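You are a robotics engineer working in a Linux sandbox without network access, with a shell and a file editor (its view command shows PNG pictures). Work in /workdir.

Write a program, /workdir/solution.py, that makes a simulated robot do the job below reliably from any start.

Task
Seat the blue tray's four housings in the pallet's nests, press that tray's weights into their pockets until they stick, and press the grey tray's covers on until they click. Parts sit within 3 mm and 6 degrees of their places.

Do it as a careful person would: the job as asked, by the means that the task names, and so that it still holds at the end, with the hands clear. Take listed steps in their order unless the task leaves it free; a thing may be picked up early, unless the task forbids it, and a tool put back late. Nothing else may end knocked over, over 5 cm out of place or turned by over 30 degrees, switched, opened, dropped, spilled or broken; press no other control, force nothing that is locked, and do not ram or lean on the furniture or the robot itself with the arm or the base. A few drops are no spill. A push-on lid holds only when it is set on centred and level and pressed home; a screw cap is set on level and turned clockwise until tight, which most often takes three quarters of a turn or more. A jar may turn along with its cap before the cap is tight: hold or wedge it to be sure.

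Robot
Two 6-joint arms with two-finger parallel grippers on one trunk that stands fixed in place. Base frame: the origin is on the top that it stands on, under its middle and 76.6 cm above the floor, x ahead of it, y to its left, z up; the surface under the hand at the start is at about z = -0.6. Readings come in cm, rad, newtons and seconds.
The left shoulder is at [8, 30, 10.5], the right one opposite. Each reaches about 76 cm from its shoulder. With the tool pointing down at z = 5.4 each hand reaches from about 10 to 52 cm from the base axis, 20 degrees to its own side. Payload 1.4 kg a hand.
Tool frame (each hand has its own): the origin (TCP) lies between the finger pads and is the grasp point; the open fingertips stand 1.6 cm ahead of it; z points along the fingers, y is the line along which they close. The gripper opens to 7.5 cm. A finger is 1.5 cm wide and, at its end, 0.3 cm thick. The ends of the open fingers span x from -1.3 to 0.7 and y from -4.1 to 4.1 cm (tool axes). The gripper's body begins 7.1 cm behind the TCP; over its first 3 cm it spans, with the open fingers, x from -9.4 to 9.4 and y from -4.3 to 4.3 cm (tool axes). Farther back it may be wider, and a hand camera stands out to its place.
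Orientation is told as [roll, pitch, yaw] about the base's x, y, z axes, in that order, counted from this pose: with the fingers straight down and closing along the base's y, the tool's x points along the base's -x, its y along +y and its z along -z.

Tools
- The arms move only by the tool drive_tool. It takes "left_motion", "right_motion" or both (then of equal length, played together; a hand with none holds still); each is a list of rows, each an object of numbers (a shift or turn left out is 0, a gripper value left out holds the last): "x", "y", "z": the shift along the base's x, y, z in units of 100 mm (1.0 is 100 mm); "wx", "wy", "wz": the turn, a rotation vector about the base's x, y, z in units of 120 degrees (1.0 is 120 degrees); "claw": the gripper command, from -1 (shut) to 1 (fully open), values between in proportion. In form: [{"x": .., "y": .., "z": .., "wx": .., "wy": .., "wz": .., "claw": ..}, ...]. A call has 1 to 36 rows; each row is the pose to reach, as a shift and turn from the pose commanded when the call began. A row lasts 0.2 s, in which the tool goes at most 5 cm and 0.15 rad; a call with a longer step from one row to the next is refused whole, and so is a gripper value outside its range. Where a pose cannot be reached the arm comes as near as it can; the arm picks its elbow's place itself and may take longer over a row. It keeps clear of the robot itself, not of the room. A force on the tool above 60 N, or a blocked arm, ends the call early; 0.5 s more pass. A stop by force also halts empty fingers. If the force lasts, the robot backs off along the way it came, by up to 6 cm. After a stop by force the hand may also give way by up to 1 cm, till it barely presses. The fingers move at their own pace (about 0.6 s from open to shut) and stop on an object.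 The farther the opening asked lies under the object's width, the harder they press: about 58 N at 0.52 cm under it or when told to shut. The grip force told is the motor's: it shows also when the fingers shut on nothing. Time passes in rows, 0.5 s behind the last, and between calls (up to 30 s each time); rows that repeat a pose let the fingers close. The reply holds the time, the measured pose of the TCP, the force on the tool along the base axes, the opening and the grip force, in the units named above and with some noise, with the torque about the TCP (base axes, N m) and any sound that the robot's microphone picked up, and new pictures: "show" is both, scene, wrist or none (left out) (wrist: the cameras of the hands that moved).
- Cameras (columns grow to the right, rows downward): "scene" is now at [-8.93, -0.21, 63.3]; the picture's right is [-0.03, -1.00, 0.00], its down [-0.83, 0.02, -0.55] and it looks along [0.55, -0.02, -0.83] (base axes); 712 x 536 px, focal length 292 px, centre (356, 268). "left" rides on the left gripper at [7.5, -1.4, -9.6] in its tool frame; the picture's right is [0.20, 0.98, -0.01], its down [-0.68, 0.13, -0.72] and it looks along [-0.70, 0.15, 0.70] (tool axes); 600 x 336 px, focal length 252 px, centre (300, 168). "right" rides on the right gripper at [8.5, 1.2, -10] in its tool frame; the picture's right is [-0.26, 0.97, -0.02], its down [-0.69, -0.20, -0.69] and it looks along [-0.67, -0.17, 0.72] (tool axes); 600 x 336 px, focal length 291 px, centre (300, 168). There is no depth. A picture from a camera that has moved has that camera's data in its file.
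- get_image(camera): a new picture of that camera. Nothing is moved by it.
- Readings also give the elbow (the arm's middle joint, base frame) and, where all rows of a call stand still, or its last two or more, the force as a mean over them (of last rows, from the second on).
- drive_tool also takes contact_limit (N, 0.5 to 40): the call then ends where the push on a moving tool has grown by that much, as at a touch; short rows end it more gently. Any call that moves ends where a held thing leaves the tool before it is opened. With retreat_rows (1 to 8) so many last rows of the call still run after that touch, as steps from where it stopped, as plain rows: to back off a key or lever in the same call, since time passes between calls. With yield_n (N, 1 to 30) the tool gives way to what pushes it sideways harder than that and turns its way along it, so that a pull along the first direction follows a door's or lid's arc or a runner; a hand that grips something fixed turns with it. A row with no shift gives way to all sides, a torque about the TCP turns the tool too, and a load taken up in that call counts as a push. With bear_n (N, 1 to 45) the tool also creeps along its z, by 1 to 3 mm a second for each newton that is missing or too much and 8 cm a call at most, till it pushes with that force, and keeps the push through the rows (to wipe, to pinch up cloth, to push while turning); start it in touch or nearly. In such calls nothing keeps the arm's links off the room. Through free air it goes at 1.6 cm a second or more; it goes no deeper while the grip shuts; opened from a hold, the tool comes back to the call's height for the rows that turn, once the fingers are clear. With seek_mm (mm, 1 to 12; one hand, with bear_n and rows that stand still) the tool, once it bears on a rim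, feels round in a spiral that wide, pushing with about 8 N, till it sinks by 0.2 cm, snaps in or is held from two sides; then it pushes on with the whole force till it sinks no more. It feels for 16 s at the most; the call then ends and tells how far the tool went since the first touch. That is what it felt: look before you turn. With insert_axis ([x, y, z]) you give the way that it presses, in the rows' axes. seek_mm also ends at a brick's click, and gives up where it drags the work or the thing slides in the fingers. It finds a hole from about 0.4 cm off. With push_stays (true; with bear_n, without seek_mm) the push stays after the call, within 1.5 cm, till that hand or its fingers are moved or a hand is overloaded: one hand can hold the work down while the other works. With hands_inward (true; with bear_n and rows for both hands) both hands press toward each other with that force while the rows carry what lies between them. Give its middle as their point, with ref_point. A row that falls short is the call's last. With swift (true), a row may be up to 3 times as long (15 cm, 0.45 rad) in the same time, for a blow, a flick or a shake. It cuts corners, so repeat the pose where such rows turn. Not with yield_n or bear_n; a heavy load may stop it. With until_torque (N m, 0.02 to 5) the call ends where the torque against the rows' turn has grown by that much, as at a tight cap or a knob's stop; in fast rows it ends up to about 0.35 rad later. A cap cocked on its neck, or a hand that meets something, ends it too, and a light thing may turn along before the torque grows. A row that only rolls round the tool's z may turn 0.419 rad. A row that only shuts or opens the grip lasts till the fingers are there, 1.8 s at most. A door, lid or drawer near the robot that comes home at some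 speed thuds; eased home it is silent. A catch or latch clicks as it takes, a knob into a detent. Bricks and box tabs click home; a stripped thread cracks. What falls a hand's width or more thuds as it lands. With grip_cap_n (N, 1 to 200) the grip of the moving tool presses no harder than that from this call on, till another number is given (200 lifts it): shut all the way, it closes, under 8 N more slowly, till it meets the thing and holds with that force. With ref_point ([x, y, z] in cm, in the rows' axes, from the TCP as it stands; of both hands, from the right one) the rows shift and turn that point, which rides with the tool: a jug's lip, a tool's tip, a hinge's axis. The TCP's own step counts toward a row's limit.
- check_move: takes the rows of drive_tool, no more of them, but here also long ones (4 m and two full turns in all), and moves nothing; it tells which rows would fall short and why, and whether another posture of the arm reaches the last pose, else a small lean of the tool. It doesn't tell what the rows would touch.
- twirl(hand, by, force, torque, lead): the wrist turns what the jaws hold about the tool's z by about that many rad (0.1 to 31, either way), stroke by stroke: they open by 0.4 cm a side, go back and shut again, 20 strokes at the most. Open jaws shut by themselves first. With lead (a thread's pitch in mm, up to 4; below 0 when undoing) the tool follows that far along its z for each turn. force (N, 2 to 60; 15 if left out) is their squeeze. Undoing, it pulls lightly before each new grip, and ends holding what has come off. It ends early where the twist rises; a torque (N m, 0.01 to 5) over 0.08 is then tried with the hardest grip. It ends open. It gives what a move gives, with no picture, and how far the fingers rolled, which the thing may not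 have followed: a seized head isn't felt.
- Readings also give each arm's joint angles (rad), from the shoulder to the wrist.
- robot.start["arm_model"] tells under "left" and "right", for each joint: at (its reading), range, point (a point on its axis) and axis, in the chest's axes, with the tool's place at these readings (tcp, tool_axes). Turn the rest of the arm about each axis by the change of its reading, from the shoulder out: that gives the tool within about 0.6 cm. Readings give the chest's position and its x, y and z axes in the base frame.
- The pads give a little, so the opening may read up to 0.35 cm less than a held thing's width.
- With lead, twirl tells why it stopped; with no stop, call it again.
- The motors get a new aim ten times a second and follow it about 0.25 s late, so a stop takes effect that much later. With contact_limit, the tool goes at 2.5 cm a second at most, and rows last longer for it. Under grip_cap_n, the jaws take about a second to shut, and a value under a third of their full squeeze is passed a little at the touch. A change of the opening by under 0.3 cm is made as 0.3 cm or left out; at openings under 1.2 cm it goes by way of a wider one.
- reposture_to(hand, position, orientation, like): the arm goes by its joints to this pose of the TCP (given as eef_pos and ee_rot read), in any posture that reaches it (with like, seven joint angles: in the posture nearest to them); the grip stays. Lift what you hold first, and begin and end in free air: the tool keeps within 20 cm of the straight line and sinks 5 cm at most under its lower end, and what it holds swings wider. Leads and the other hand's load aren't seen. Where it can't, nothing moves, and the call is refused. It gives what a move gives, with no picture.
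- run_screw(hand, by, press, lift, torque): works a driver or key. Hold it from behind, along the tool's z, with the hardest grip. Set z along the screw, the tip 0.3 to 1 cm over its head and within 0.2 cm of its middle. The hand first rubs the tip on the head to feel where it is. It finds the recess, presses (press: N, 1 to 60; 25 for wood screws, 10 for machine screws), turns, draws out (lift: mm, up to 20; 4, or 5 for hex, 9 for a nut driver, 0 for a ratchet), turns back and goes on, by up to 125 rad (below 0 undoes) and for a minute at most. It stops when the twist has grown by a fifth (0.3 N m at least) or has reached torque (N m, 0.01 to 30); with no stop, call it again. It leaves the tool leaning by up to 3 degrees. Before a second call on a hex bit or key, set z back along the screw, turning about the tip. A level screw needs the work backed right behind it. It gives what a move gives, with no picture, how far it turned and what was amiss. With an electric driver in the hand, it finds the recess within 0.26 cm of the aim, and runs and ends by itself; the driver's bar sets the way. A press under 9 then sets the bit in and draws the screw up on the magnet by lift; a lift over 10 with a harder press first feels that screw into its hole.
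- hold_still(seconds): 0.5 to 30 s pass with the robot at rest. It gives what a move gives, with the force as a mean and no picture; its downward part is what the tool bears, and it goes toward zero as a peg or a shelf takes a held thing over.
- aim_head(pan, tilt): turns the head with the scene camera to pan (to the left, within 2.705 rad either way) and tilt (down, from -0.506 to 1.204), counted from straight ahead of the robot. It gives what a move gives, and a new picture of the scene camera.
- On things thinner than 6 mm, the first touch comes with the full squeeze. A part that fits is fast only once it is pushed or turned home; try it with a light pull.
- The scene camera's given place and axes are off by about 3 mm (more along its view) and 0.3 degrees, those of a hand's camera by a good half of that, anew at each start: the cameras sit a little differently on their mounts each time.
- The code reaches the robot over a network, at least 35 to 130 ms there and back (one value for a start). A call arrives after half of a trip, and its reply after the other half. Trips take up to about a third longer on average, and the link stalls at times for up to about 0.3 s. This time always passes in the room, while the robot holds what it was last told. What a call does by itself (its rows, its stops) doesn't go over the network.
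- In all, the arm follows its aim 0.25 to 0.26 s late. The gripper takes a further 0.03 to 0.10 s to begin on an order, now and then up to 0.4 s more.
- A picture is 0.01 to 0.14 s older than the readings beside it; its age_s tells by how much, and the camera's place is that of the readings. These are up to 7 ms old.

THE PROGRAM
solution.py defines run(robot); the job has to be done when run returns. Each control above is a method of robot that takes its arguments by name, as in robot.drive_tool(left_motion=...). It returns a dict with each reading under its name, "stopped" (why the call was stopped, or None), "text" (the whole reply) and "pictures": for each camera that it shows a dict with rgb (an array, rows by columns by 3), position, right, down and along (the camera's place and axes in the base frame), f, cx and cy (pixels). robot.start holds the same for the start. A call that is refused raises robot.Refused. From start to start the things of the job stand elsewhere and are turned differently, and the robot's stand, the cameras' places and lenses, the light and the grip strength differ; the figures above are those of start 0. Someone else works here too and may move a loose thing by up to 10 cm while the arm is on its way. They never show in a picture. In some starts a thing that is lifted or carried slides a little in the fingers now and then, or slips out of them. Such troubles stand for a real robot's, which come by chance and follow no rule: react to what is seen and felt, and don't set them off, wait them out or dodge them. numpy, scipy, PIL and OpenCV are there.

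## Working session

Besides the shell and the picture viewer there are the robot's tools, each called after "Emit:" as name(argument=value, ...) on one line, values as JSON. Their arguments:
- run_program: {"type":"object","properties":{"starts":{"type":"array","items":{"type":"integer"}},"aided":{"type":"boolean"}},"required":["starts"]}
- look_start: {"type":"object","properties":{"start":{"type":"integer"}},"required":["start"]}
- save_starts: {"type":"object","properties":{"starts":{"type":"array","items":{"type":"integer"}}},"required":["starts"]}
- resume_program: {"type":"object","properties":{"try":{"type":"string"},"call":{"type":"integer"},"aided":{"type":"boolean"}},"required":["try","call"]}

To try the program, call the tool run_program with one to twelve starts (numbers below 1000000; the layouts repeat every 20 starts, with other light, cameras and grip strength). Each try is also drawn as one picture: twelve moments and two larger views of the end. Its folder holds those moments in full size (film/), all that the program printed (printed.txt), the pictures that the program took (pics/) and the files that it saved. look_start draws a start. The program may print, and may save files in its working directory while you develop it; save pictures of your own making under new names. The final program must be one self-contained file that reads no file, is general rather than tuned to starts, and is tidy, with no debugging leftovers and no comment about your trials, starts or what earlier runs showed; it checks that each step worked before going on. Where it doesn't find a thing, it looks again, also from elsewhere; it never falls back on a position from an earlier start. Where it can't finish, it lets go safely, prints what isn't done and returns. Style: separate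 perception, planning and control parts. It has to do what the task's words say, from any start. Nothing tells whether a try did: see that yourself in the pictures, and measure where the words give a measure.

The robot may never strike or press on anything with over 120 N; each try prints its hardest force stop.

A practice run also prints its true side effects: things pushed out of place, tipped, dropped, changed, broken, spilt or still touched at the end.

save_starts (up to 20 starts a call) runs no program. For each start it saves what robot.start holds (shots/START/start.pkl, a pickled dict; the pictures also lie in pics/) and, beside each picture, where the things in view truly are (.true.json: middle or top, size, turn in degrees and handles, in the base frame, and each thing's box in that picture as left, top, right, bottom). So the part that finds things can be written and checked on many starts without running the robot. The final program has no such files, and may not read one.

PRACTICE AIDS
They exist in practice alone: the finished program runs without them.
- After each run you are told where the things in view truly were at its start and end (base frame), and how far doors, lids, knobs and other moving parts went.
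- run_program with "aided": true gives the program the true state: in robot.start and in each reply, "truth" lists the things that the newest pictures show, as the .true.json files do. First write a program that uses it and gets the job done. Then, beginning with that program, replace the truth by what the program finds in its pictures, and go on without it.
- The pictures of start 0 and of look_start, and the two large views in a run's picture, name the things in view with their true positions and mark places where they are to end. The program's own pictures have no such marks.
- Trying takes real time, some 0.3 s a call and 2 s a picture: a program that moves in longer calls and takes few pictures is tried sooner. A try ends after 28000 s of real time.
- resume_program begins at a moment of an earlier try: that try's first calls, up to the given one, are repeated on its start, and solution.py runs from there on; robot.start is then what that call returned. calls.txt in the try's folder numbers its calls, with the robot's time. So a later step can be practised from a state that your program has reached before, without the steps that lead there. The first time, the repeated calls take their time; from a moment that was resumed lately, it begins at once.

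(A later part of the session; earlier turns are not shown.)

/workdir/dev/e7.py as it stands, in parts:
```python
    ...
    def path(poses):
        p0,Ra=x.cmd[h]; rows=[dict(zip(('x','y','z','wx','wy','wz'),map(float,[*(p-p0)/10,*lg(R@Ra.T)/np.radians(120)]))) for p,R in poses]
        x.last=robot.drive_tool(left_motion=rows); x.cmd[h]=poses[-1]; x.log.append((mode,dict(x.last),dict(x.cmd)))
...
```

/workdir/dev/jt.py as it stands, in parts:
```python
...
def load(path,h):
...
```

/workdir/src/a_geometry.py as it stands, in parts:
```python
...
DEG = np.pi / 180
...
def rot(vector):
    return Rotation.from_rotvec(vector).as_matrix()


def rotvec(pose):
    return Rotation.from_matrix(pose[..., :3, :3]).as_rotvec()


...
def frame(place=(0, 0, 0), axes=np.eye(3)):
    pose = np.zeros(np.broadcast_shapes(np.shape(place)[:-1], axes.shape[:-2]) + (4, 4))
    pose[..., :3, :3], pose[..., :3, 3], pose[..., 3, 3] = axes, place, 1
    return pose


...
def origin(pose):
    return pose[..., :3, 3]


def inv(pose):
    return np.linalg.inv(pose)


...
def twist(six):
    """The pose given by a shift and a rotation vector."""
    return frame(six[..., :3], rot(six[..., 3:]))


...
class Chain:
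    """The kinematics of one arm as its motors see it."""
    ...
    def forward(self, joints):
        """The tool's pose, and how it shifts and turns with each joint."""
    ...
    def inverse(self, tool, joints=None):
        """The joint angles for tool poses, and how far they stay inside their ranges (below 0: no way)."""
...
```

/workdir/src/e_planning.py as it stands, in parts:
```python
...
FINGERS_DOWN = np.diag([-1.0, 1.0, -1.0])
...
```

```bash
cd /workdir && cat > /tmp/a.py <<'E'
import sys; sys.path.insert(0,'/workdir/dev')
from replay import *
A=pickle.load(open('dev/arm.pkl','rb'))
for v in A[14,'left']: print(origin(v['tool']),v['q'],origin(v['true'])-origin(v['tool']),rotvec(v['true']@inv(v['tool']))/DEG)
O,C=pickle.load(open('dev/ba14.pkl','rb')); print(*[f'{n[0]}{origin(P)}' for n,P in O])
E
python3 /tmp/a.py
```

```text
[28.94 38.7  10.87] [-0.12 -0.03  1.95  1.36  1.66 -1.74] [-0.16 -0.56 -0.15] [-1.46  3.64  1.53]
[42.33 25.02 10.04] [0.17 0.56 1.21 1.42 1.8  0.71] [0.08 0.53 0.02] [-0.02  5.43  1.89]
[28.97 39.33 10.88] [-0.62 -0.23  2.12  1.07  1.48  1.28] [ 0.48 -1.42 -0.5 ] [-3.98  4.56  1.39]
[30.52 26.43  8.5 ] [ 0.34  0.15  1.87  1.21  1.81 -0.19] [0.23 0.65 0.1 ] [0.69 4.72 1.88]
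[31.28 27.22  9.69] [ 0.1  -0.27  2.17  0.84  1.56  0.01] [-0.1   0.13 -0.92] [-0.64  5.75  1.03]
[30.55 37.46  9.3 ] [-0.2   0.14  1.81  1.31  1.49 -1.05] [-0.01 -0.86  0.1 ] [-2.07  3.27  1.37]
[44.68 37.89  9.46] [-0.36  0.35  1.56  1.06  1.45  1.31] [ 0.1  -0.53 -0.51] [-3.34  5.61  1.72]
[53.34 20.49  9.75] [0.17 0.67 1.04 1.17 1.74 1.23] [-0.64  0.35 -0.82] [-0.11  6.36  1.04]
[54.78 37.22  8.25] [-0.18  0.68  1.09  0.97  1.45 -0.09] [-0.54 -0.61 -0.93] [-2.51  5.86  1.08]
[54.37 31.5   7.85] [-0.12  0.74  1.01  1.18  1.55  1.12] [-0.69 -0.49 -0.65] [-1.86  6.41  1.1 ]
[52.46 28.72  7.5 ] [ 0.05  0.5   1.41  0.81  1.46 -0.7 ] [-0.28  0.3  -1.2 ] [-1.1   6.32  1.54]
[55.56 37.82  9.5 ] [-0.15  0.79  0.84  1.36  1.84  1.77] [-1.06 -1.23 -0.9 ] [-2.14  6.27  0.36]
[53.98 31.57  7.89] [0.02 0.73 1.   1.19 1.94 1.05] [-0.82 -0.27 -0.85] [-1.09  6.21  1.04]
[53.65 27.51  8.64] [ 0.18  0.72  1.03  1.32  1.68 -1.83] [-0.81  0.22 -0.96] [-0.08  6.37  1.26]
[39.04  9.05  6.53] [ 0.66  0.57  1.33  1.19  1.63 -0.6 ] [ 0.4   1.76 -0.25] [2.51 5.31 1.92]
[39.32  8.18  7.03] [0.66 0.61 1.23 1.37 2.02 1.39] [ 0.59  1.6  -0.19] [2.75 4.6  1.82]
[26.93 -0.76  6.91] [ 0.95  0.32  1.66  0.96  1.32 -0.85] [ 0.87  2.39 -0.64] [4.84 4.58 1.71]
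[25.34  0.13  6.09] [0.91 0.12 1.99 0.62 1.52 0.5 ] [ 0.7   2.07 -1.1 ] [4.59 4.79 1.22]
[26.18  0.02  6.27] [0.9  0.13 1.97 0.62 1.52 0.5 ] [ 0.63  2.02 -1.06] [4.5  4.75 1.15]
[25.39  0.15  6.03] [0.91 0.12 1.99 0.62 1.52 0.5 ] [ 0.8   2.12 -1.1 ] [4.56 4.79 1.39]
[24.52  0.09  6.18] [0.93 0.1  2.   0.62 1.53 0.52] [ 0.81  2.17 -1.13] [4.66 4.69 1.39]
[25.24  0.2   6.13] [0.92 0.11 2.   0.61 1.53 0.52] [ 0.65  2.01 -1.07] [4.6  4.69 1.19]
[25.47  0.88  6.08] [0.9  0.1  2.01 0.62 1.53 0.51] [ 0.63  2.03 -1.11] [4.58 4.78 1.21]
[25.36  0.26  6.17] [0.91 0.11 2.   0.61 1.53 0.51] [ 0.81  2.16 -1.07] [4.56 4.67 1.43]
[25.43 -0.74  6.27] [0.93 0.13 1.96 0.61 1.53 0.52] [ 0.85  2.17 -1.09] [4.61 4.6  1.37]
[25.37  0.05  6.06] [0.92 0.12 1.99 0.61 1.53 0.52] [ 0.67  2.04 -1.12] [4.65 4.7  1.16]
[25.51 -0.05  6.8 ] [0.91 0.11 1.97 0.63 1.53 0.52] [ 0.64  2.03 -1.16] [4.65 4.72 1.16]
[25.31  0.22  6.27] [0.91 0.11 1.99 0.62 1.53 0.52] [ 0.7   2.04 -1.04] [4.57 4.68 1.2 ]
[39.45  8.59  6.17] [ 0.53  0.75  1.06  1.42  1.33 -0.66] [0.01 1.22 0.22] [2.53 5.44 1.69]
[26.88 10.78  9.22] [ 0.74 -0.07  2.01  1.06  1.83  1.48] [ 0.43  1.78 -0.61] [3.23 5.15 1.67]
[28.01  9.15  8.06] [ 0.74  0.3   1.65  1.34  1.28 -1.38] [0.62 1.82 0.12] [3.54 4.89 2.17]
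[27.12  9.72  6.46] [ 0.91  0.39  1.65  1.34  1.6  -1.06] [0.86 1.94 0.34] [4.02 4.1  1.99]
[26.44  9.42  7.31] [0.69 0.02 2.01 1.03 1.65 1.47] [ 0.42  1.65 -0.46] [3.23 5.35 1.76]
[39.31  8.68  6.67] [0.56 0.25 1.79 0.76 1.78 1.15] [ 0.21  1.3  -0.99] [2.21 5.74 1.21]
[27.29 -0.32  6.65] [0.92 0.65 1.2  1.36 1.52 0.09] [0.96 1.91 0.16] [4.66 3.84 1.96]
[39.95  9.12  8.55] [ 0.57  0.53  1.29  1.27  1.37 -1.15] [ 0.26  1.64 -0.31] [2.59 5.53 1.87]
p[33.12  4.23  2.26] h[30.83 27.56  4.22] h[29.9  38.36  4.23] h[43.04 25.77  4.21] h[43.96 38.16  4.2 ] w[53.08 21.7   1.89] c[ 39.46 -14.2    1.  ] w[53.41 27.62  1.88] c[ 37.23 -25.32   1.01] w[54.01 32.34  1.89] c[ 21.19 -12.49   1.13] w[54.77 37.77  1.88] c[ 25.81 -22.92   0.99]
```

```bash
cd /workdir && cat > /tmp/a.py <<'E'
import sys; sys.path.insert(0,'/workdir/dev')
from replay import *
from scipy.optimize import least_squares
A=pickle.load(open('dev/arm.pkl','rb'))
for (s,h),V in A.items():
    st=pickle.load(open(f'shots/{s}/start.pkl','rb')); ch=Chain(st,h)
    if s==1 and h=='left': print(ch.low,ch.high,ch.points)
    rd=np.array([v['tool'] for v in V]); tr=np.array([v['true'] for v in V])
    if (s,h)==(14,'left'):
        L=pickle.load(open('runs/015_start14/log.pkl','rb'))
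        for n,e,w in((96,[-1.28,-.71,-.5],[-.81,6.74,.35]),(98,[-1.42,-1.03,-.51],[-.82,6.67,0]),(113,[-1.53,-1.09,-.53],[-.88,6.89,0])):
            r=L[n][2]; p=frame(r['left_eef_pos'],Rotation.from_euler('xyz',r['left_ee_rot']).as_matrix()@FINGERS_DOWN); rd=np.r_[rd,[p]]; tr=np.r_[tr,[frame(origin(p)+e,rot(np.array(w)*DEG)@p[:3,:3])]]
    q=ch.inverse(rd)[0]; lev=ch.forward(q)[1][...,2]
    def res(x,full=False):
        P=twist(x[12:18])@ch.forward(q+x[:6]+x[6:12]*lev)[0]@twist(x[18:24]); e=np.c_[origin(P)-origin(tr),rotvec(P@inv(tr))*20]
        return e if full else np.r_[e.ravel()/.08,x/sg]
    for name,sg in(('now',np.r_[.01,.025,.02,.06,.04,.06,1e-5,2e-4,4e-4,1e-3,7e-4,1e-4,3,3,3,.006,.016,.006,[.01]*3,[1e-4]*3]),('free',np.r_[[.3]*6,[2e-3]*6,9,9,9,.1,.1,.1,[.01]*3,[1e-4]*3]),('tool',np.r_[[.3]*6,[2e-3]*6,[.01]*3,[1e-4]*3,3,3,3,.1,.1,.1])):
        x=least_squares(res,np.zeros(24),x_scale=sg).x; e=res(x,True)
        print(s,h[0],name,'rms',np.sqrt((e**2).mean(0)),'max',abs(e[:,:3]).max().round(2),'minelb',q[:,2].min().round(2),*(('off',x[:6]/DEG,'base',x[12:15]) if name=='free' else ()))
E
python3 /tmp/a.py
```

```text
[-2.58 -1.54  0.03 -1.54  0.03 -2.06] [3.02 2.06 3.05 1.54 3.11 2.06] [[ 6.01 30.    6.39]
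 [ 8.01 29.99 10.48]
 [19.09 29.94 34.45]
 [44.18 29.83 37.04]
 [48.17 29.81 29.66]
 [44.24 29.81 26.11]]
1 l now rms [0.05 0.07 0.05 0.04 0.05 0.05] max 0.16 minelb 0.79
1 l free rms [0.05 0.07 0.05 0.04 0.05 0.04] max 0.16 minelb 0.79 off [-0.44  0.85  0.6  -1.65 -2.36  2.24] base [-0.23  0.51  0.21]
1 l tool rms [0.15 0.15 0.11 0.11 0.08 0.05] max 0.45 minelb 0.79
1 r now rms [0.08 0.07 0.03 0.04 0.04 0.05] max 0.15 minelb 0.91
1 r free rms [0.08 0.07 0.04 0.04 0.04 0.05] max 0.15 minelb 0.91 off [-0.26  0.93  0.32 -2.03 -0.9  -1.28] base [-0.42 -0.06  0.29]
1 r tool rms [0.12 0.14 0.11 0.09 0.06 0.06] max 0.26 minelb 0.91
7 l now rms [0.07 0.09 0.05 0.05 0.06 0.08] max 0.2 minelb 0.82
7 l free rms [0.07 0.09 0.05 0.04 0.06 0.08] max 0.19 minelb 0.82 off [ 0.04  2.15  0.15 -0.34  0.27 -7.19] base [ 0.3  -0.38  0.74]
7 l tool rms [0.12 0.12 0.06 0.13 0.08 0.07] max 0.4 minelb 0.82
7 r now rms [0.08 0.09 0.05 0.06 0.04 0.06] max 0.19 minelb 0.74
7 r free rms [0.08 0.09 0.05 0.06 0.05 0.06] max 0.19 minelb 0.74 off [-0.32  1.56 -0.88  3.98  0.39 -1.14] base [ 1.31 -0.04 -0.09]
7 r tool rms [0.14 0.27 0.09 0.13 0.08 0.07] max 0.66 minelb 0.74
10 l now rms [0.08 0.07 0.05 0.06 0.03 0.06] max 0.17 minelb 0.52
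10 l free rms [0.08 0.07 0.05 0.06 0.03 0.05] max 0.17 minelb 0.52 off [ 0.11  1.08 -0.01  0.27  0.21  2.94] base [ 0.27  0.33 -0.09]
10 l tool rms [0.13 0.1  0.19 0.11 0.08 0.06] max 0.37 minelb 0.52
10 r now rms [0.08 0.07 0.03 0.04 0.04 0.05] max 0.16 minelb 0.99
10 r free rms [0.08 0.07 0.03 0.04 0.04 0.05] max 0.15 minelb 0.99 off [-0.52  1.63 -0.3  -1.73 -2.26 -0.83] base [-0.41 -0.26  0.2 ]
10 r tool rms [0.1  0.2  0.1  0.11 0.07 0.06] max 0.51 minelb 0.99
14 l now rms [0.25 0.29 0.06 0.06 0.15 0.16] max 0.99 minelb 0.74
14 l free rms [0.25 0.29 0.06 0.07 0.15 0.16] max 0.98 minelb 0.74 off [-0.22 -2.82 -4.33 13.05 -1.08  1.74] base [ 2.59  0.38 -3.91]
14 l tool rms [0.62 0.91 0.18 0.12 0.3  0.17] max 1.93 minelb 0.74
14 r now rms [0.09 0.12 0.05 0.17 0.08 0.06] max 0.4 minelb 1.18
14 r free rms [0.09 0.12 0.05 0.17 0.08 0.06] max 0.39 minelb 1.18 off [ 0.07  2.04 -0.71 -2.18  0.23  2.92] base [-0.8  -0.26  0.38]
14 r tool rms [0.1  0.23 0.09 0.2  0.1  0.07] max 0.77 minelb 1.18
```

```bash
cd /workdir && wc -l src/*.py dev/harness.py && cat src/f_control.py
```

```text
  143 src/a_geometry.py
  147 src/b_shapes.py
  224 src/c_vision.py
  273 src/d_world.py
  213 src/e_planning.py
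  319 src/f_control.py
   73 dev/harness.py
 1392 total
# =============================================================================
# Control: one arm
# =============================================================================

class Setback(Exception):
    """A step didn't work; the scene has to be looked at anew."""


class Arm:
    STIFFNESS = np.array([190.0, 190.0, 190.0, 20.0, 20.0, 20.0])      # N m per rad

    def __init__(self, robot, hand, world, planner):
        self.robot, self.hand, self.world, self.planner = robot, hand, world, planner
        self.tool, self.camera = world.tools[hand], world.cameras[hand]
        self.force, self.sounds, self.parked = np.zeros(3), [], False
        self.read(robot.start)
        self.aim = self.wanted = self.tool.reading
        self.lead = np.zeros(3)

    def read(self, reply):
        axes = Rotation.from_euler("xyz", reply[f"{self.hand}_ee_rot"]).as_matrix() @ FINGERS_DOWN
        self.tool.read(frame(reply[f"{self.hand}_eef_pos"], axes), reply[f"{self.hand}_opening"])
        self.force = np.array(reply.get(f"{self.hand}_mean force", reply[f"{self.hand}_contact_force"]))
        self.sounds.append(str(reply.get("heard") or ""))

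    def drive(self, aims, opening=None):
        """Plays poses as rows. Returns why that ended early, or None."""
        self.parked = False
        for first in range(0, len(aims), 36):
            chunk = np.array(aims[first:first + 36])
            moves = np.c_[(origin(chunk) - origin(self.aim)) / 10, rotvec(chunk @ inv(self.aim)) / (120 * DEG)]
            claw = {} if opening is None else {"claw": float(2 * opening / FULLY_OPEN - 1)}
            rows = [dict(zip(("x", "y", "z", "wx", "wy", "wz"), move.tolist()), **claw) for move in moves]
            reply = self.robot.drive_tool(**{f"{self.hand}_motion": rows})
            self.read(reply)
            self.aim = chunk[-1]
            if reply["stopped"] or "out of reach" in reply["text"]:
                self.aim, self.lead = self.tool.reading, np.zeros(3)
                return reply["stopped"] or "out of reach"
        return None

    def grip(self, opening):
        self.drive([self.aim] * 3, opening)

    def travel(self, goal, opening=None, height=None):
        """Goes over everything to a true pose."""
        height = self.planner.safe_height(self.tool, goal) if height is None else height
        _, *arc, end = self.planner.route(self.tool, goal, height)
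        self.wanted, self.lead = end, np.zeros(3)
        hitch = self.drive(in_steps([self.aim, arc[0]], 1.6) + in_steps(arc, 4.5) + in_steps([arc[-1], end], 1.6) + [end],
                           opening)
        if hitch and norm(origin(end) - origin(self.tool.reading)) > 1:
            raise Setback(f"the {self.hand} arm didn't arrive ({hitch})")

    def steer(self, goal, opening=None, step=1.0):
        """A short straight move that also makes up for what the last one fell short by."""
        self.lead = np.clip(self.lead + 0.6 * (origin(self.wanted) - origin(self.tool.reading)), -0.45, 0.45)
        self.wanted = within_reach(self.tool.chain, self.tool.reading_for(goal)[None])[0]
        aim = self.tool.chain.swung(self.wanted, self.lead)
        self.drive(in_steps([self.aim, aim], step) + [aim], opening)

    def is_at(self, goal, across, up):
        error = origin(goal) - origin(self.tool.pose)
        return norm(error * FLAT) < across and abs(error[2]) < up

    def settle(self, goal, across, up=0.2):
        for _ in range(7):
            if self.is_at(goal, across, up) or self.force[2] > 14:
                return
            self.steer(goal)

    def rise(self, by, opening=None):
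        self.wanted, self.lead = self.tool.reading, np.zeros(3)
        self.steer(shifted(self.tool.pose, by * UP), opening)

    def push(self, forces):
        """Bears on what the tool touches with one force per row, by aiming each soft joint past its place."""
        chain = self.tool.chain
        joints = chain.inverse(self.wanted)[0]
        torques = np.array(forces) @ chain.forward(joints)[1][:, :3].T / 100
        aims = chain.forward(np.clip(joints + torques / self.STIFFNESS, chain.low + 0.02, chain.high - 0.02))[0]
        return self.drive(in_steps([self.aim, *aims], 1.0))

    def press_home(self, limit=48):
        """Presses straight down, harder and harder, till something snaps. Returns whether it did."""
        self.wanted = self.tool.reading
        asked = 0.0
        while not self.snapped() and self.force[2] < limit and asked < 90:
            more = np.clip(limit + 2 - self.force[2], 4, 20 if self.force[2] < 10 else 8)
            if self.push(np.outer(asked + more * np.array([0.5, 1, 1]), -UP)):
                break
            asked += more
        self.push(np.outer([asked / 2, 0], -UP))
        return self.snapped()

    def snapped(self):
        return any("snap" in sound or "click" in sound for sound in self.sounds)

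    def photograph(self):
        self.camera.take(self.robot.get_image(camera=self.hand)["pictures"][self.hand])

    def look(self):
        """Takes a picture and learns from it. Returns the things seen."""
        self.photograph()
        return self.world.observe(self.camera)[0]

    def hover_over(self, place, height, turn=0):
        """Brings the open hand to where its camera has a place in the middle of its free view."""
        x, y, _ = place - self.tool.chain.points[0]
        yaw = np.arctan2(y, x) + turn * DEG
        tip = place - (0.2 * height + 1) * np.array([np.cos(yaw), np.sin(yaw), 0]) + height * UP
        goal = tool_pose(tip, yaw / DEG)
        self.travel(goal, FULLY_OPEN, goal[2, 3])

    def park(self, bearing=60):
        side = 1 if self.hand == "left" else -1
        tip = self.tool.chain.points[0] * FLAT + rot(side * bearing * DEG * UP) @ [26, 0, 13]
        self.travel(tool_pose(tip, side * bearing), height=tip[2])
        self.parked = True


# =============================================================================
# Control: the job
# =============================================================================

# How far a part may shift and turn as the fingers close on it, and as it is let go.
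IN_GRIP = {HOUSING: spread(0.4, 0.5, 6, 5), WEIGHT: spread(0.12, 0.1, 2.5, 2), COVER: spread(0.15, 0.12, 3, 4)}
LET_GO = {HOUSING: spread(0.3, 0.3, 4, 4), WEIGHT: spread(0.1, 0.15, 3, 2), COVER: spread(0.15, 0.15, 2, 2)}
# How far a part may lie off its seat (see Seat.offset).
SEATED = {HOUSING: (0.25, 0.25, 4.0, 4.5), WEIGHT: (0.22, 0.3, 5.0, 5.0), COVER: (0.2, 0.35, 3.0, 3.5)}
# How far over its seat a part is lined up.
LINE_UP = {HOUSING: 1.2, WEIGHT: 0.65, COVER: 0.95}


class Job:
    def __init__(self, robot):
        self.robot = robot
        self.world = World(robot.start)
        self.planner = Planner(self.world)
        self.arms = {hand: Arm(robot, hand, self.world, self.planner) for hand in self.world.tools}
        self.scene = self.world.cameras["scene"]
        self.pallet, self.stations = None, []

    def run(self):
        try:
            self.find_pallet()
            for hand in ("right", "left"):
                self.calibrate(self.use(hand))
            for done, shape in enumerate((HOUSING, WEIGHT, COVER)):
                self.fit_all(shape, done)
        except Setback as trouble:
            print(f"Giving up: {trouble}.")
        self.clear_away()

    def use(self, hand):
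        for arm in self.arms.values():
            if arm.hand != hand and not arm.parked:
                arm.park()
        return self.arms.get(hand)

    def clear_away(self):
        self.use(None)

    def overview(self):
        self.clear_away()
        self.scene.take(self.robot.get_image(camera="scene")["pictures"]["scene"])
        return self.world.observe(self.scene)

    def find_pallet(self):
        self.overview()
        found = self.world.discover(self.scene, PALLET, 1, np.array([30.0, 0, 0]), 40)
        if not found:
            raise Setback("the pallet is nowhere to be seen")
        self.pallet = found[0]
        self.planner.keep_clear_behind(self.pallet)
        self.stations = [Station(self.pallet, nest) for nest in NESTS]
        for shape in (HOUSING, WEIGHT, COVER):
            self.discover(self.scene, shape)

    def discover(self, camera, shape):
        wanted = len(self.stations) - len(self.world.all(shape))
        if wanted > 0:
            self.world.discover(camera, shape, wanted, origin(self.pallet.pose), 38 if shape is COVER else 47, True)

    def calibrate(self, arm):
        """Looks at the pallet from a few sides, to learn where this arm's tool and camera truly are."""
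        for height, turn in ((10, 0), (7, 45), (7, -45)):
            arm.hover_over(origin(self.pallet.pose), height, turn)
            arm.photograph()
            self.world.measure_fingers(arm.camera)
            self.world.observe(arm.camera)

    def loose(self, shape):
        done = [station.parts.get(shape) for station in self.stations]
        return [part for part in self.world.all(shape) if part not in done]

    def fit_all(self, shape, done):
        for _ in range(9):
            seats = [station.seat(shape) for station in self.stations if len(station.parts) == done]
            if not seats:
                return
            try:
                if len(self.loose(shape)) < len(seats):
                    self.recover(shape)
                move = self.loose(shape) and self.planner.next_move(shape, self.loose(shape), seats)
                if not move:
                    return
                hand, part, seat = move
                self.transfer(self.use(hand), part, seat)
            except Setback as trouble:
                print(f"Setback: {trouble}.")
                for arm in self.arms.values():
                    for part in self.world.things:
                        if part.parent is arm.tool:
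                            part.put(self.world.table, part.pose, NUDGED)
                            arm.grip(arm.tool.opening + 1)
                self.recover(shape)

    def recover(self, shape):
        _, missed = self.overview()
        for part in missed.intersection(self.loose(shape)):
            self.world.things.remove(part)
        self.discover(self.scene, shape)

    def transfer(self, arm, part, seat):
        grasp, seat = self.pick(arm, part, seat)
        self.bring(arm, part, grasp, seat)
        self.lower(arm, part, seat)
        fast = part.shape is HOUSING
        if seat.station and part.shape is COVER:
            fast = arm.press_home()
        self.let_go(arm, part, grasp, seat)
        if not seat.station:
            return
        if not fast and (seat.offset(part) < SEATED[part.shape]).all():
            fast = self.press_on(arm, part, seat)
        if fast and (seat.offset(part) < SEATED[part.shape]).all():
            seat.station.parts[part.shape] = part

    def pick(self, arm, part, seat):
        shape = part.shape
        _, grasp, seat = self.planner.best_grasp(arm.tool, part, seat)
        clear = shape.top - origin(grasp.pose @ frame(FINGERTIP))[2]
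        arm.travel(shifted(part.pose @ grasp.pose, (clear + 3.5) * UP), grasp.opening)
        if part not in arm.look():
            raise Setback(f"a {shape.name} isn't where it was")
        arm.settle(shifted(part.pose @ grasp.pose, (clear + 0.7) * UP), 0.25)
        if part not in arm.look():
            raise Setback(f"a {shape.name} isn't where it was")
        arm.settle(shifted(part.pose @ grasp.pose, (clear + 0.7) * UP), 0.3, 0.3)
        arm.settle(part.pose @ grasp.pose, 0.2, 0.15 if shape is HOUSING else 0.08)
        if shape is HOUSING and part.parent is self.world.table:
            self.planner.cleared.append(origin(inv(self.world.table.pose) @ part.pose) - shape.foot * UP)
        arm.grip(0)
        part.put(arm.tool, part.pose, IN_GRIP[shape])
        self.check_hold(arm, part, grasp)
        arm.rise(1.5)
        arm.look()
        return grasp, seat

    def check_hold(self, arm, part, grasp):
        if abs(arm.tool.opening - grasp.width) > 0.25:
            raise Setback(f"the {part.shape.name} isn't held")

    def over(self, arm, part, seat, gap):
        """The tool pose that holds a part that far over its seat."""
        return shifted(seat.pose, gap * UP) @ inv(part.pose) @ arm.tool.pose

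    def bring(self, arm, part, grasp, seat):
        arm.travel(self.over(arm, part, seat, 4.0))
        self.check_hold(arm, part, grasp)
        part.loosen(IN_GRIP[part.shape] / 3)
        arm.look()
        tolerance = 0.2 if part.shape is HOUSING or not seat.station else 0.07
        for _ in range(4):
            arm.settle(self.over(arm, part, seat, LINE_UP[part.shape]), tolerance)
            arm.look()
            if arm.is_at(self.over(arm, part, seat, LINE_UP[part.shape]), 1.5 * tolerance, 0.3):
                break

    def lower(self, arm, part, seat):
        arm.sounds.clear()
        free = arm.force[2]
        step = 0.4 if part.shape is HOUSING else 0.17
        for gap in np.arange(LINE_UP[part.shape] - step, -0.1, -step):
            arm.steer(self.over(arm, part, seat, gap))
            if arm.force[2] > max(free, 0) + 6:
                break

    def let_go(self, arm, part, grasp, seat):
        pose = part.pose
        arm.grip(grasp.opening)
        if seat.station and part.shape is HOUSING:
            part.put(seat.parent, seat.pose, spread(0.04, 0.02, 0.3, 1.3))
        else:
            part.put(seat.parent, shifted(seat.pose, (origin(pose) - origin(seat.pose)) * FLAT), LET_GO[part.shape])
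        if seat.station:
            seat.parent.loosen(spread(0.1, 0.02, 0.03 if part.shape is HOUSING else 1, 0.7))
        arm.rise(3.0 if part.shape is HOUSING else 1.5)
        if part not in arm.look():
            raise Setback(f"the {part.shape.name} isn't where it was let go")

    def press_on(self, arm, part, seat):
        top = frame(part.shape.top * UP)
        press = self.planner.best_press(arm.tool, seat.pose @ top, part)
        goal = seat.pose @ top @ press
        arm.steer(shifted(goal, 1.0 * UP), 0)
        arm.settle(shifted(goal, 0.5 * UP), 0.15)
        arm.steer(goal)
        fast = arm.press_home()
        arm.rise(3)
        part.loosen(spread(0.1, 0.1, 2, 2))
        seat.parent.loosen(spread(0.1, 0.03, 1, 0.7))
        arm.look()
        return fast


def run(robot):
    Job(robot).run()
```

```bash
cd /workdir && cat src/d_world.py
```

```text
# =============================================================================
# Perception: where things are, and how the arms' readings err
# =============================================================================

def spread(across, up, tilt, turn):
    """Standard deviations of a pose: two in cm, two in degrees."""
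    return np.array([across, across, up, tilt * DEG, tilt * DEG, turn * DEG])


FIT_NOISE = spread(0.015, 0.015, 0.25, 0.15)
CREEP = spread(0.01, 0.002, 0.02, 0.05)
NUDGED = spread(0.5, 0.15, 3, 7)
SEEN = 0.6


class Belief:
    """One Gaussian over all that is unknown (an iterated Kalman filter)."""

    def __init__(self):
        self.mean, self.covariance = np.zeros(0), np.zeros((0, 0))

    def add(self, sigmas):
        slot = len(self.mean) + np.arange(len(sigmas))
        self.mean, self.covariance = np.pad(self.mean, (0, len(slot))), np.pad(self.covariance, (0, len(slot)))
        self.loosen(slot, sigmas)
        return slot

    def loosen(self, slot, sigmas):
        self.covariance[slot, slot] += np.square(sigmas)

    def renew(self, slot, sigmas, kept=0.0):
        """Forgets a slot's values, all but a share that is kept."""
        kept = np.broadcast_to(kept, slot.shape)
        self.mean[slot] *= kept
        self.covariance[slot] *= kept[:, None]
        self.covariance[:, slot] *= kept
        self.loosen(slot, sigmas * np.sqrt(1 - kept ** 2))

    def expect(self, model):
        """The pose that a model gives, its slope against the unknowns, and its covariance."""
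        poses = model(self.mean + np.eye(len(self.mean) + 1, len(self.mean), -1) * 1e-5)
        slope = untwist(inv(poses[0]) @ poses[1:]).T / 1e-5
        return poses[0], slope, slope @ self.covariance @ slope.T + np.diag(FIT_NOISE ** 2)

    def absorb(self, model, fit):
        before = self.mean
        for _ in range(3):
            pose, slope, expected = self.expect(model)
            gain = np.linalg.solve(expected, slope @ self.covariance).T
            self.mean = before + gain @ (untwist(inv(pose) @ fit.pose) + slope @ (self.mean - before))
        kept = np.eye(len(before)) - gain @ slope
        self.covariance = (kept @ self.covariance @ kept.T
                           + gain @ (fit.covariance + np.diag(FIT_NOISE ** 2)) @ gain.T)


class Located:
    """Something whose pose follows from the belief."""

    def __init__(self, belief):
        self.belief = belief

    def pose_for(self, values):
        raise NotImplementedError

    @property
    def pose(self):
        return self.pose_for(self.belief.mean)


class Table(Located):
    def __init__(self, belief):
        super().__init__(belief)
        self.slot = belief.add([0.7])

    def pose_for(self, values):
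        return frame((values[..., self.slot] - 0.5) * UP)


class Tool(Located):
    """An arm's true tool pose: the read one, put right for offsets, sag and play in the joints."""
    PLAY = np.array([0.002, 0.0015, 0.0015, 0.003, 0.003, 0.003])
    WARP = np.array([0.003, 0.003, 0.004, 0.005, 0.005, 0.005])        # what else changes with the posture

    def __init__(self, belief, chain):
        super().__init__(belief)
        self.chain, self.joints, self.reading, self.opening = chain, chain.home, chain.tool, FULLY_OPEN
        self.offset = belief.add([0.01, 0.025, 0.02, 0.06, 0.04, 0.06])
        self.sag = belief.add([1e-5, 2e-4, 4e-4, 1e-3, 7e-4, 1e-4])
        self.base = belief.add([0.4, 0.4, 0.4, 0.006, 0.016, 0.006])
        self.play, self.warp = belief.add(self.PLAY), belief.add(self.WARP)

    def read(self, reading, opening):
        joints = self.chain.inverse(reading)[0]
        self.belief.renew(self.play, self.PLAY, 0.98 * np.exp(-abs(joints - self.joints) / 0.004))
        self.belief.renew(self.warp, self.WARP, np.exp(-(norm(joints - self.joints) / 0.6) ** 2))
        self.joints, self.reading, self.opening = joints, reading, opening

    def _bent(self, joints, values, play):
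        levers = self.chain.forward(joints)[1][..., 2]
        return self.chain.forward(joints + values[..., self.offset] + values[..., self.sag] * levers + play)[0]

    def _base(self, values):
        bent_home = self._bent(self.chain.home, values, 0)
        return frame(origin(self.chain.tool)) @ twist(values[..., self.base]) @ frame(-origin(bent_home))

    def pose_for(self, values):
        return self._base(values) @ self._bent(self.joints, values, values[..., self.play] + values[..., self.warp])

    def joints_for(self, poses):
        """The joint readings that bring the tool to true poses, and their margin to the limits."""
        values = self.belief.mean
        bent, margin = self.chain.inverse(inv(self._base(values)) @ poses)
        joints = unsagged = bent - values[self.offset] - values[self.play] - values[self.warp]
        for _ in range(2):
            joints = unsagged - values[self.sag] * self.chain.forward(joints)[1][..., 2]
        room = np.minimum(joints - self.chain.low, self.chain.high - joints).min(-1)
        return joints, np.where(margin > -1, room, -1.0)

    def reading_for(self, pose):
        joints, margin = self.joints_for(pose)
        return self.chain.forward(joints)[0] if margin > -1 else pose @ inv(self.pose) @ self.reading


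class Attached(Located):
    """Something that sits on, in or is held by a parent."""

    def __init__(self, belief, parent, anchor, sigmas):
        super().__init__(belief)
        self.parent, self.anchor, self.slot = parent, anchor, belief.add(sigmas)

    def pose_for(self, values):
        own = self.anchor @ twist(values[..., self.slot])
        return self.parent.pose_for(values) @ own if self.parent else own


class Camera(Attached):
    def __init__(self, belief, tool, sigmas):
        super().__init__(belief, tool, np.eye(4), sigmas)
        self.picture = None

    def take(self, data):
        self.picture = Picture(data)
        self.anchor = self.picture.told
        if self.parent:
            self.anchor = inv(self.parent.reading) @ self.anchor

    def mask_gripper(self):
        if self.parent:
            self.picture.block_out(apply(inv(self.pose) @ self.parent.pose, gripper_blocks(self.parent.opening)))

    def outline_of(self, shape):
        return shape.outline if self.parent else shape.from_afar or shape.outline


class Thing(Attached):
    def __init__(self, belief, shape, parent, pose, sigmas):
        super().__init__(belief, parent, inv(parent.pose) @ pose, sigmas)
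        self.shape = shape

    def put(self, parent, pose, sigmas):
        self.parent, self.anchor = parent, inv(parent.pose) @ pose
        self.belief.renew(self.slot, sigmas)

    def loosen(self, sigmas):
        self.belief.loosen(self.slot, sigmas)


class World:
    """What the cameras have shown so far."""

    def __init__(self, start):
        self.belief = Belief()
        self.table = Table(self.belief)
        self.tools = {hand: Tool(self.belief, Chain(start, hand)) for hand in ("left", "right")}
        self.cameras = {hand: Camera(self.belief, tool, spread(0.1, 0.2, 0.15, 0.15))
                        for hand, tool in self.tools.items()}
        self.cameras["scene"] = Camera(self.belief, None, spread(0.2, 0.4, 0.3, 0.3))
        self.things = []

    def add(self, shape, pose, sigmas):
        self.things.append(Thing(self.belief, shape, self.table, pose, sigmas))
        return self.things[-1]

    def all(self, shape):
        return [thing for thing in self.things if thing.shape is shape]

    def visible_outline(self, camera, thing):
        """The stretch of a thing's outline that the camera's last picture should show well, or None."""
        picture, lens, pose, outline = camera.picture, camera.pose, thing.pose, camera.outline_of(thing.shape)
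        eye = origin(inv(pose) @ lens)
        outline = outline[outline.shown_to(eye)]
        points = apply(inv(lens) @ pose, outline.points)
        shown = picture.shows(picture.pixels(points)) & (points[:, 2] > 3) & (unit(eye - outline.points)[:, 2] > 0.4)
        for other in self.things:
            if shown.any():
                into = inv(other.pose)
                shown &= ~other.shape.hides(apply(into @ pose, outline.points), origin(into @ lens), other is thing)
        enough = 0.06 if thing.shape is PALLET else 0.35
        return outline[shown] if shown.mean() > enough else None

    def _measure(self, camera, target, outline, slack=None, support=SEEN):
        def model(values):
            return inv(camera.pose_for(values)) @ target.pose_for(values)

        pose, _, covariance = self.belief.expect(model)
        if slack is not None:
            covariance = covariance + np.diag(slack ** 2)
        fit = fit_outline(camera.picture, outline, pose, covariance)
        change = untwist(inv(pose) @ fit.pose)
        surprise = change @ np.linalg.solve(covariance, change)
        note(fit, target, len(outline), fit.support, surprise, change, slack is not None)  # DEV
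        if fit.support < support or surprise > 30:
            return False
        if slack is not None:
            target.loosen(slack)
        self.belief.absorb(model, fit)
        return True

    def measure(self, camera, thing, slack=None, support=SEEN):
        """Looks for a thing at its expected place, give or take a slack, and learns from it if it is there."""
        outline = self.visible_outline(camera, thing)
        return outline is not None and self._measure(camera, thing, outline, slack, support)

    def measure_fingers(self, camera):
        return self._measure(camera, camera.parent, open_fingers())

    def observe(self, camera, movable=()):
        """Learns from the camera's last picture. Returns the things seen, and those that it misses."""
        def prominence(thing):
            outline = self.visible_outline(camera, thing)
            return len(outline) / norm(origin(thing.pose) - origin(camera.pose)) if outline else 0

        camera.mask_gripper()
        for thing in self.things:
            thing.loosen(CREEP)
        ranks = {thing: prominence(thing) for thing in self.things}
        due = sorted(filter(ranks.get, ranks), key=lambda thing: (thing.parent is not camera.parent, -ranks[thing]))
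        missed = [thing for thing in due if not self.measure(camera, thing)]
        missed = [thing for thing in missed if not (thing in movable and self.measure(camera, thing, NUDGED))]
        return set(due) - set(missed), set(missed)

    def search(self, camera, shape, near, radius, height=None, on_tray=False):
        """Yields poses near a place where the last picture shows something like the shape."""
        picture, view = camera.picture, inv(camera.pose)
        own, tray = colour_masks(picture)
        a, b, _ = shape.slices[0]
        steps = np.arange(-radius, radius, 0.3 if shape is WEIGHT else 0.45)
        places = np.stack(np.meshgrid(steps, steps, 0.0), -1).reshape(-1, 3)
        places = places[norm(places) < radius] + near * FLAT + origin(self.table.pose) + (height or shape.rest) * UP

        def share(mask, ring):
            return share_of(mask, picture, apply(view, places)[:, None] + ring.points @ view[:3, :3].T)

        inner = 0.6 if shape is WEIGHT else 0.85
        places = places[share(own[shape], joined(*map(oval(inner * a, inner * b, 0, count=12).moved, shape.middles))) > 0.55]
        if on_tray:
            places = places[share(tray[shape], oval(a + 1.2, b + 1.2, -0.6 * shape.foot, count=24)) > (0.2 if shape is HOUSING else 0.5)]
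        yield from sweep(picture, camera.pose, camera.outline_of(shape), places)

    def discover(self, camera, shape, wanted, near, radius, on_tray=False):
        """Adds up to so many things of a shape that the last picture shows and that weren't known."""
        found = []
        for pose in itertools.islice(self.search(camera, shape, near, radius, on_tray=on_tray), 12):
            if len(found) < wanted and all(apart(pose, other.pose) > 1.6 * shape.slices[0][1] for other in self.all(shape)):
                thing = self.add(shape, pose, spread(0.5, 0.05, 0.05 if shape is PALLET else 0.7, 8))
                if self.measure(camera, thing, support=0.75):
                    thing.loosen(spread(0.1, 0, 0, 4 if shape is HOUSING else 1))
                    found.append(thing)
                else:
                    self.things.remove(thing)
        return found
```

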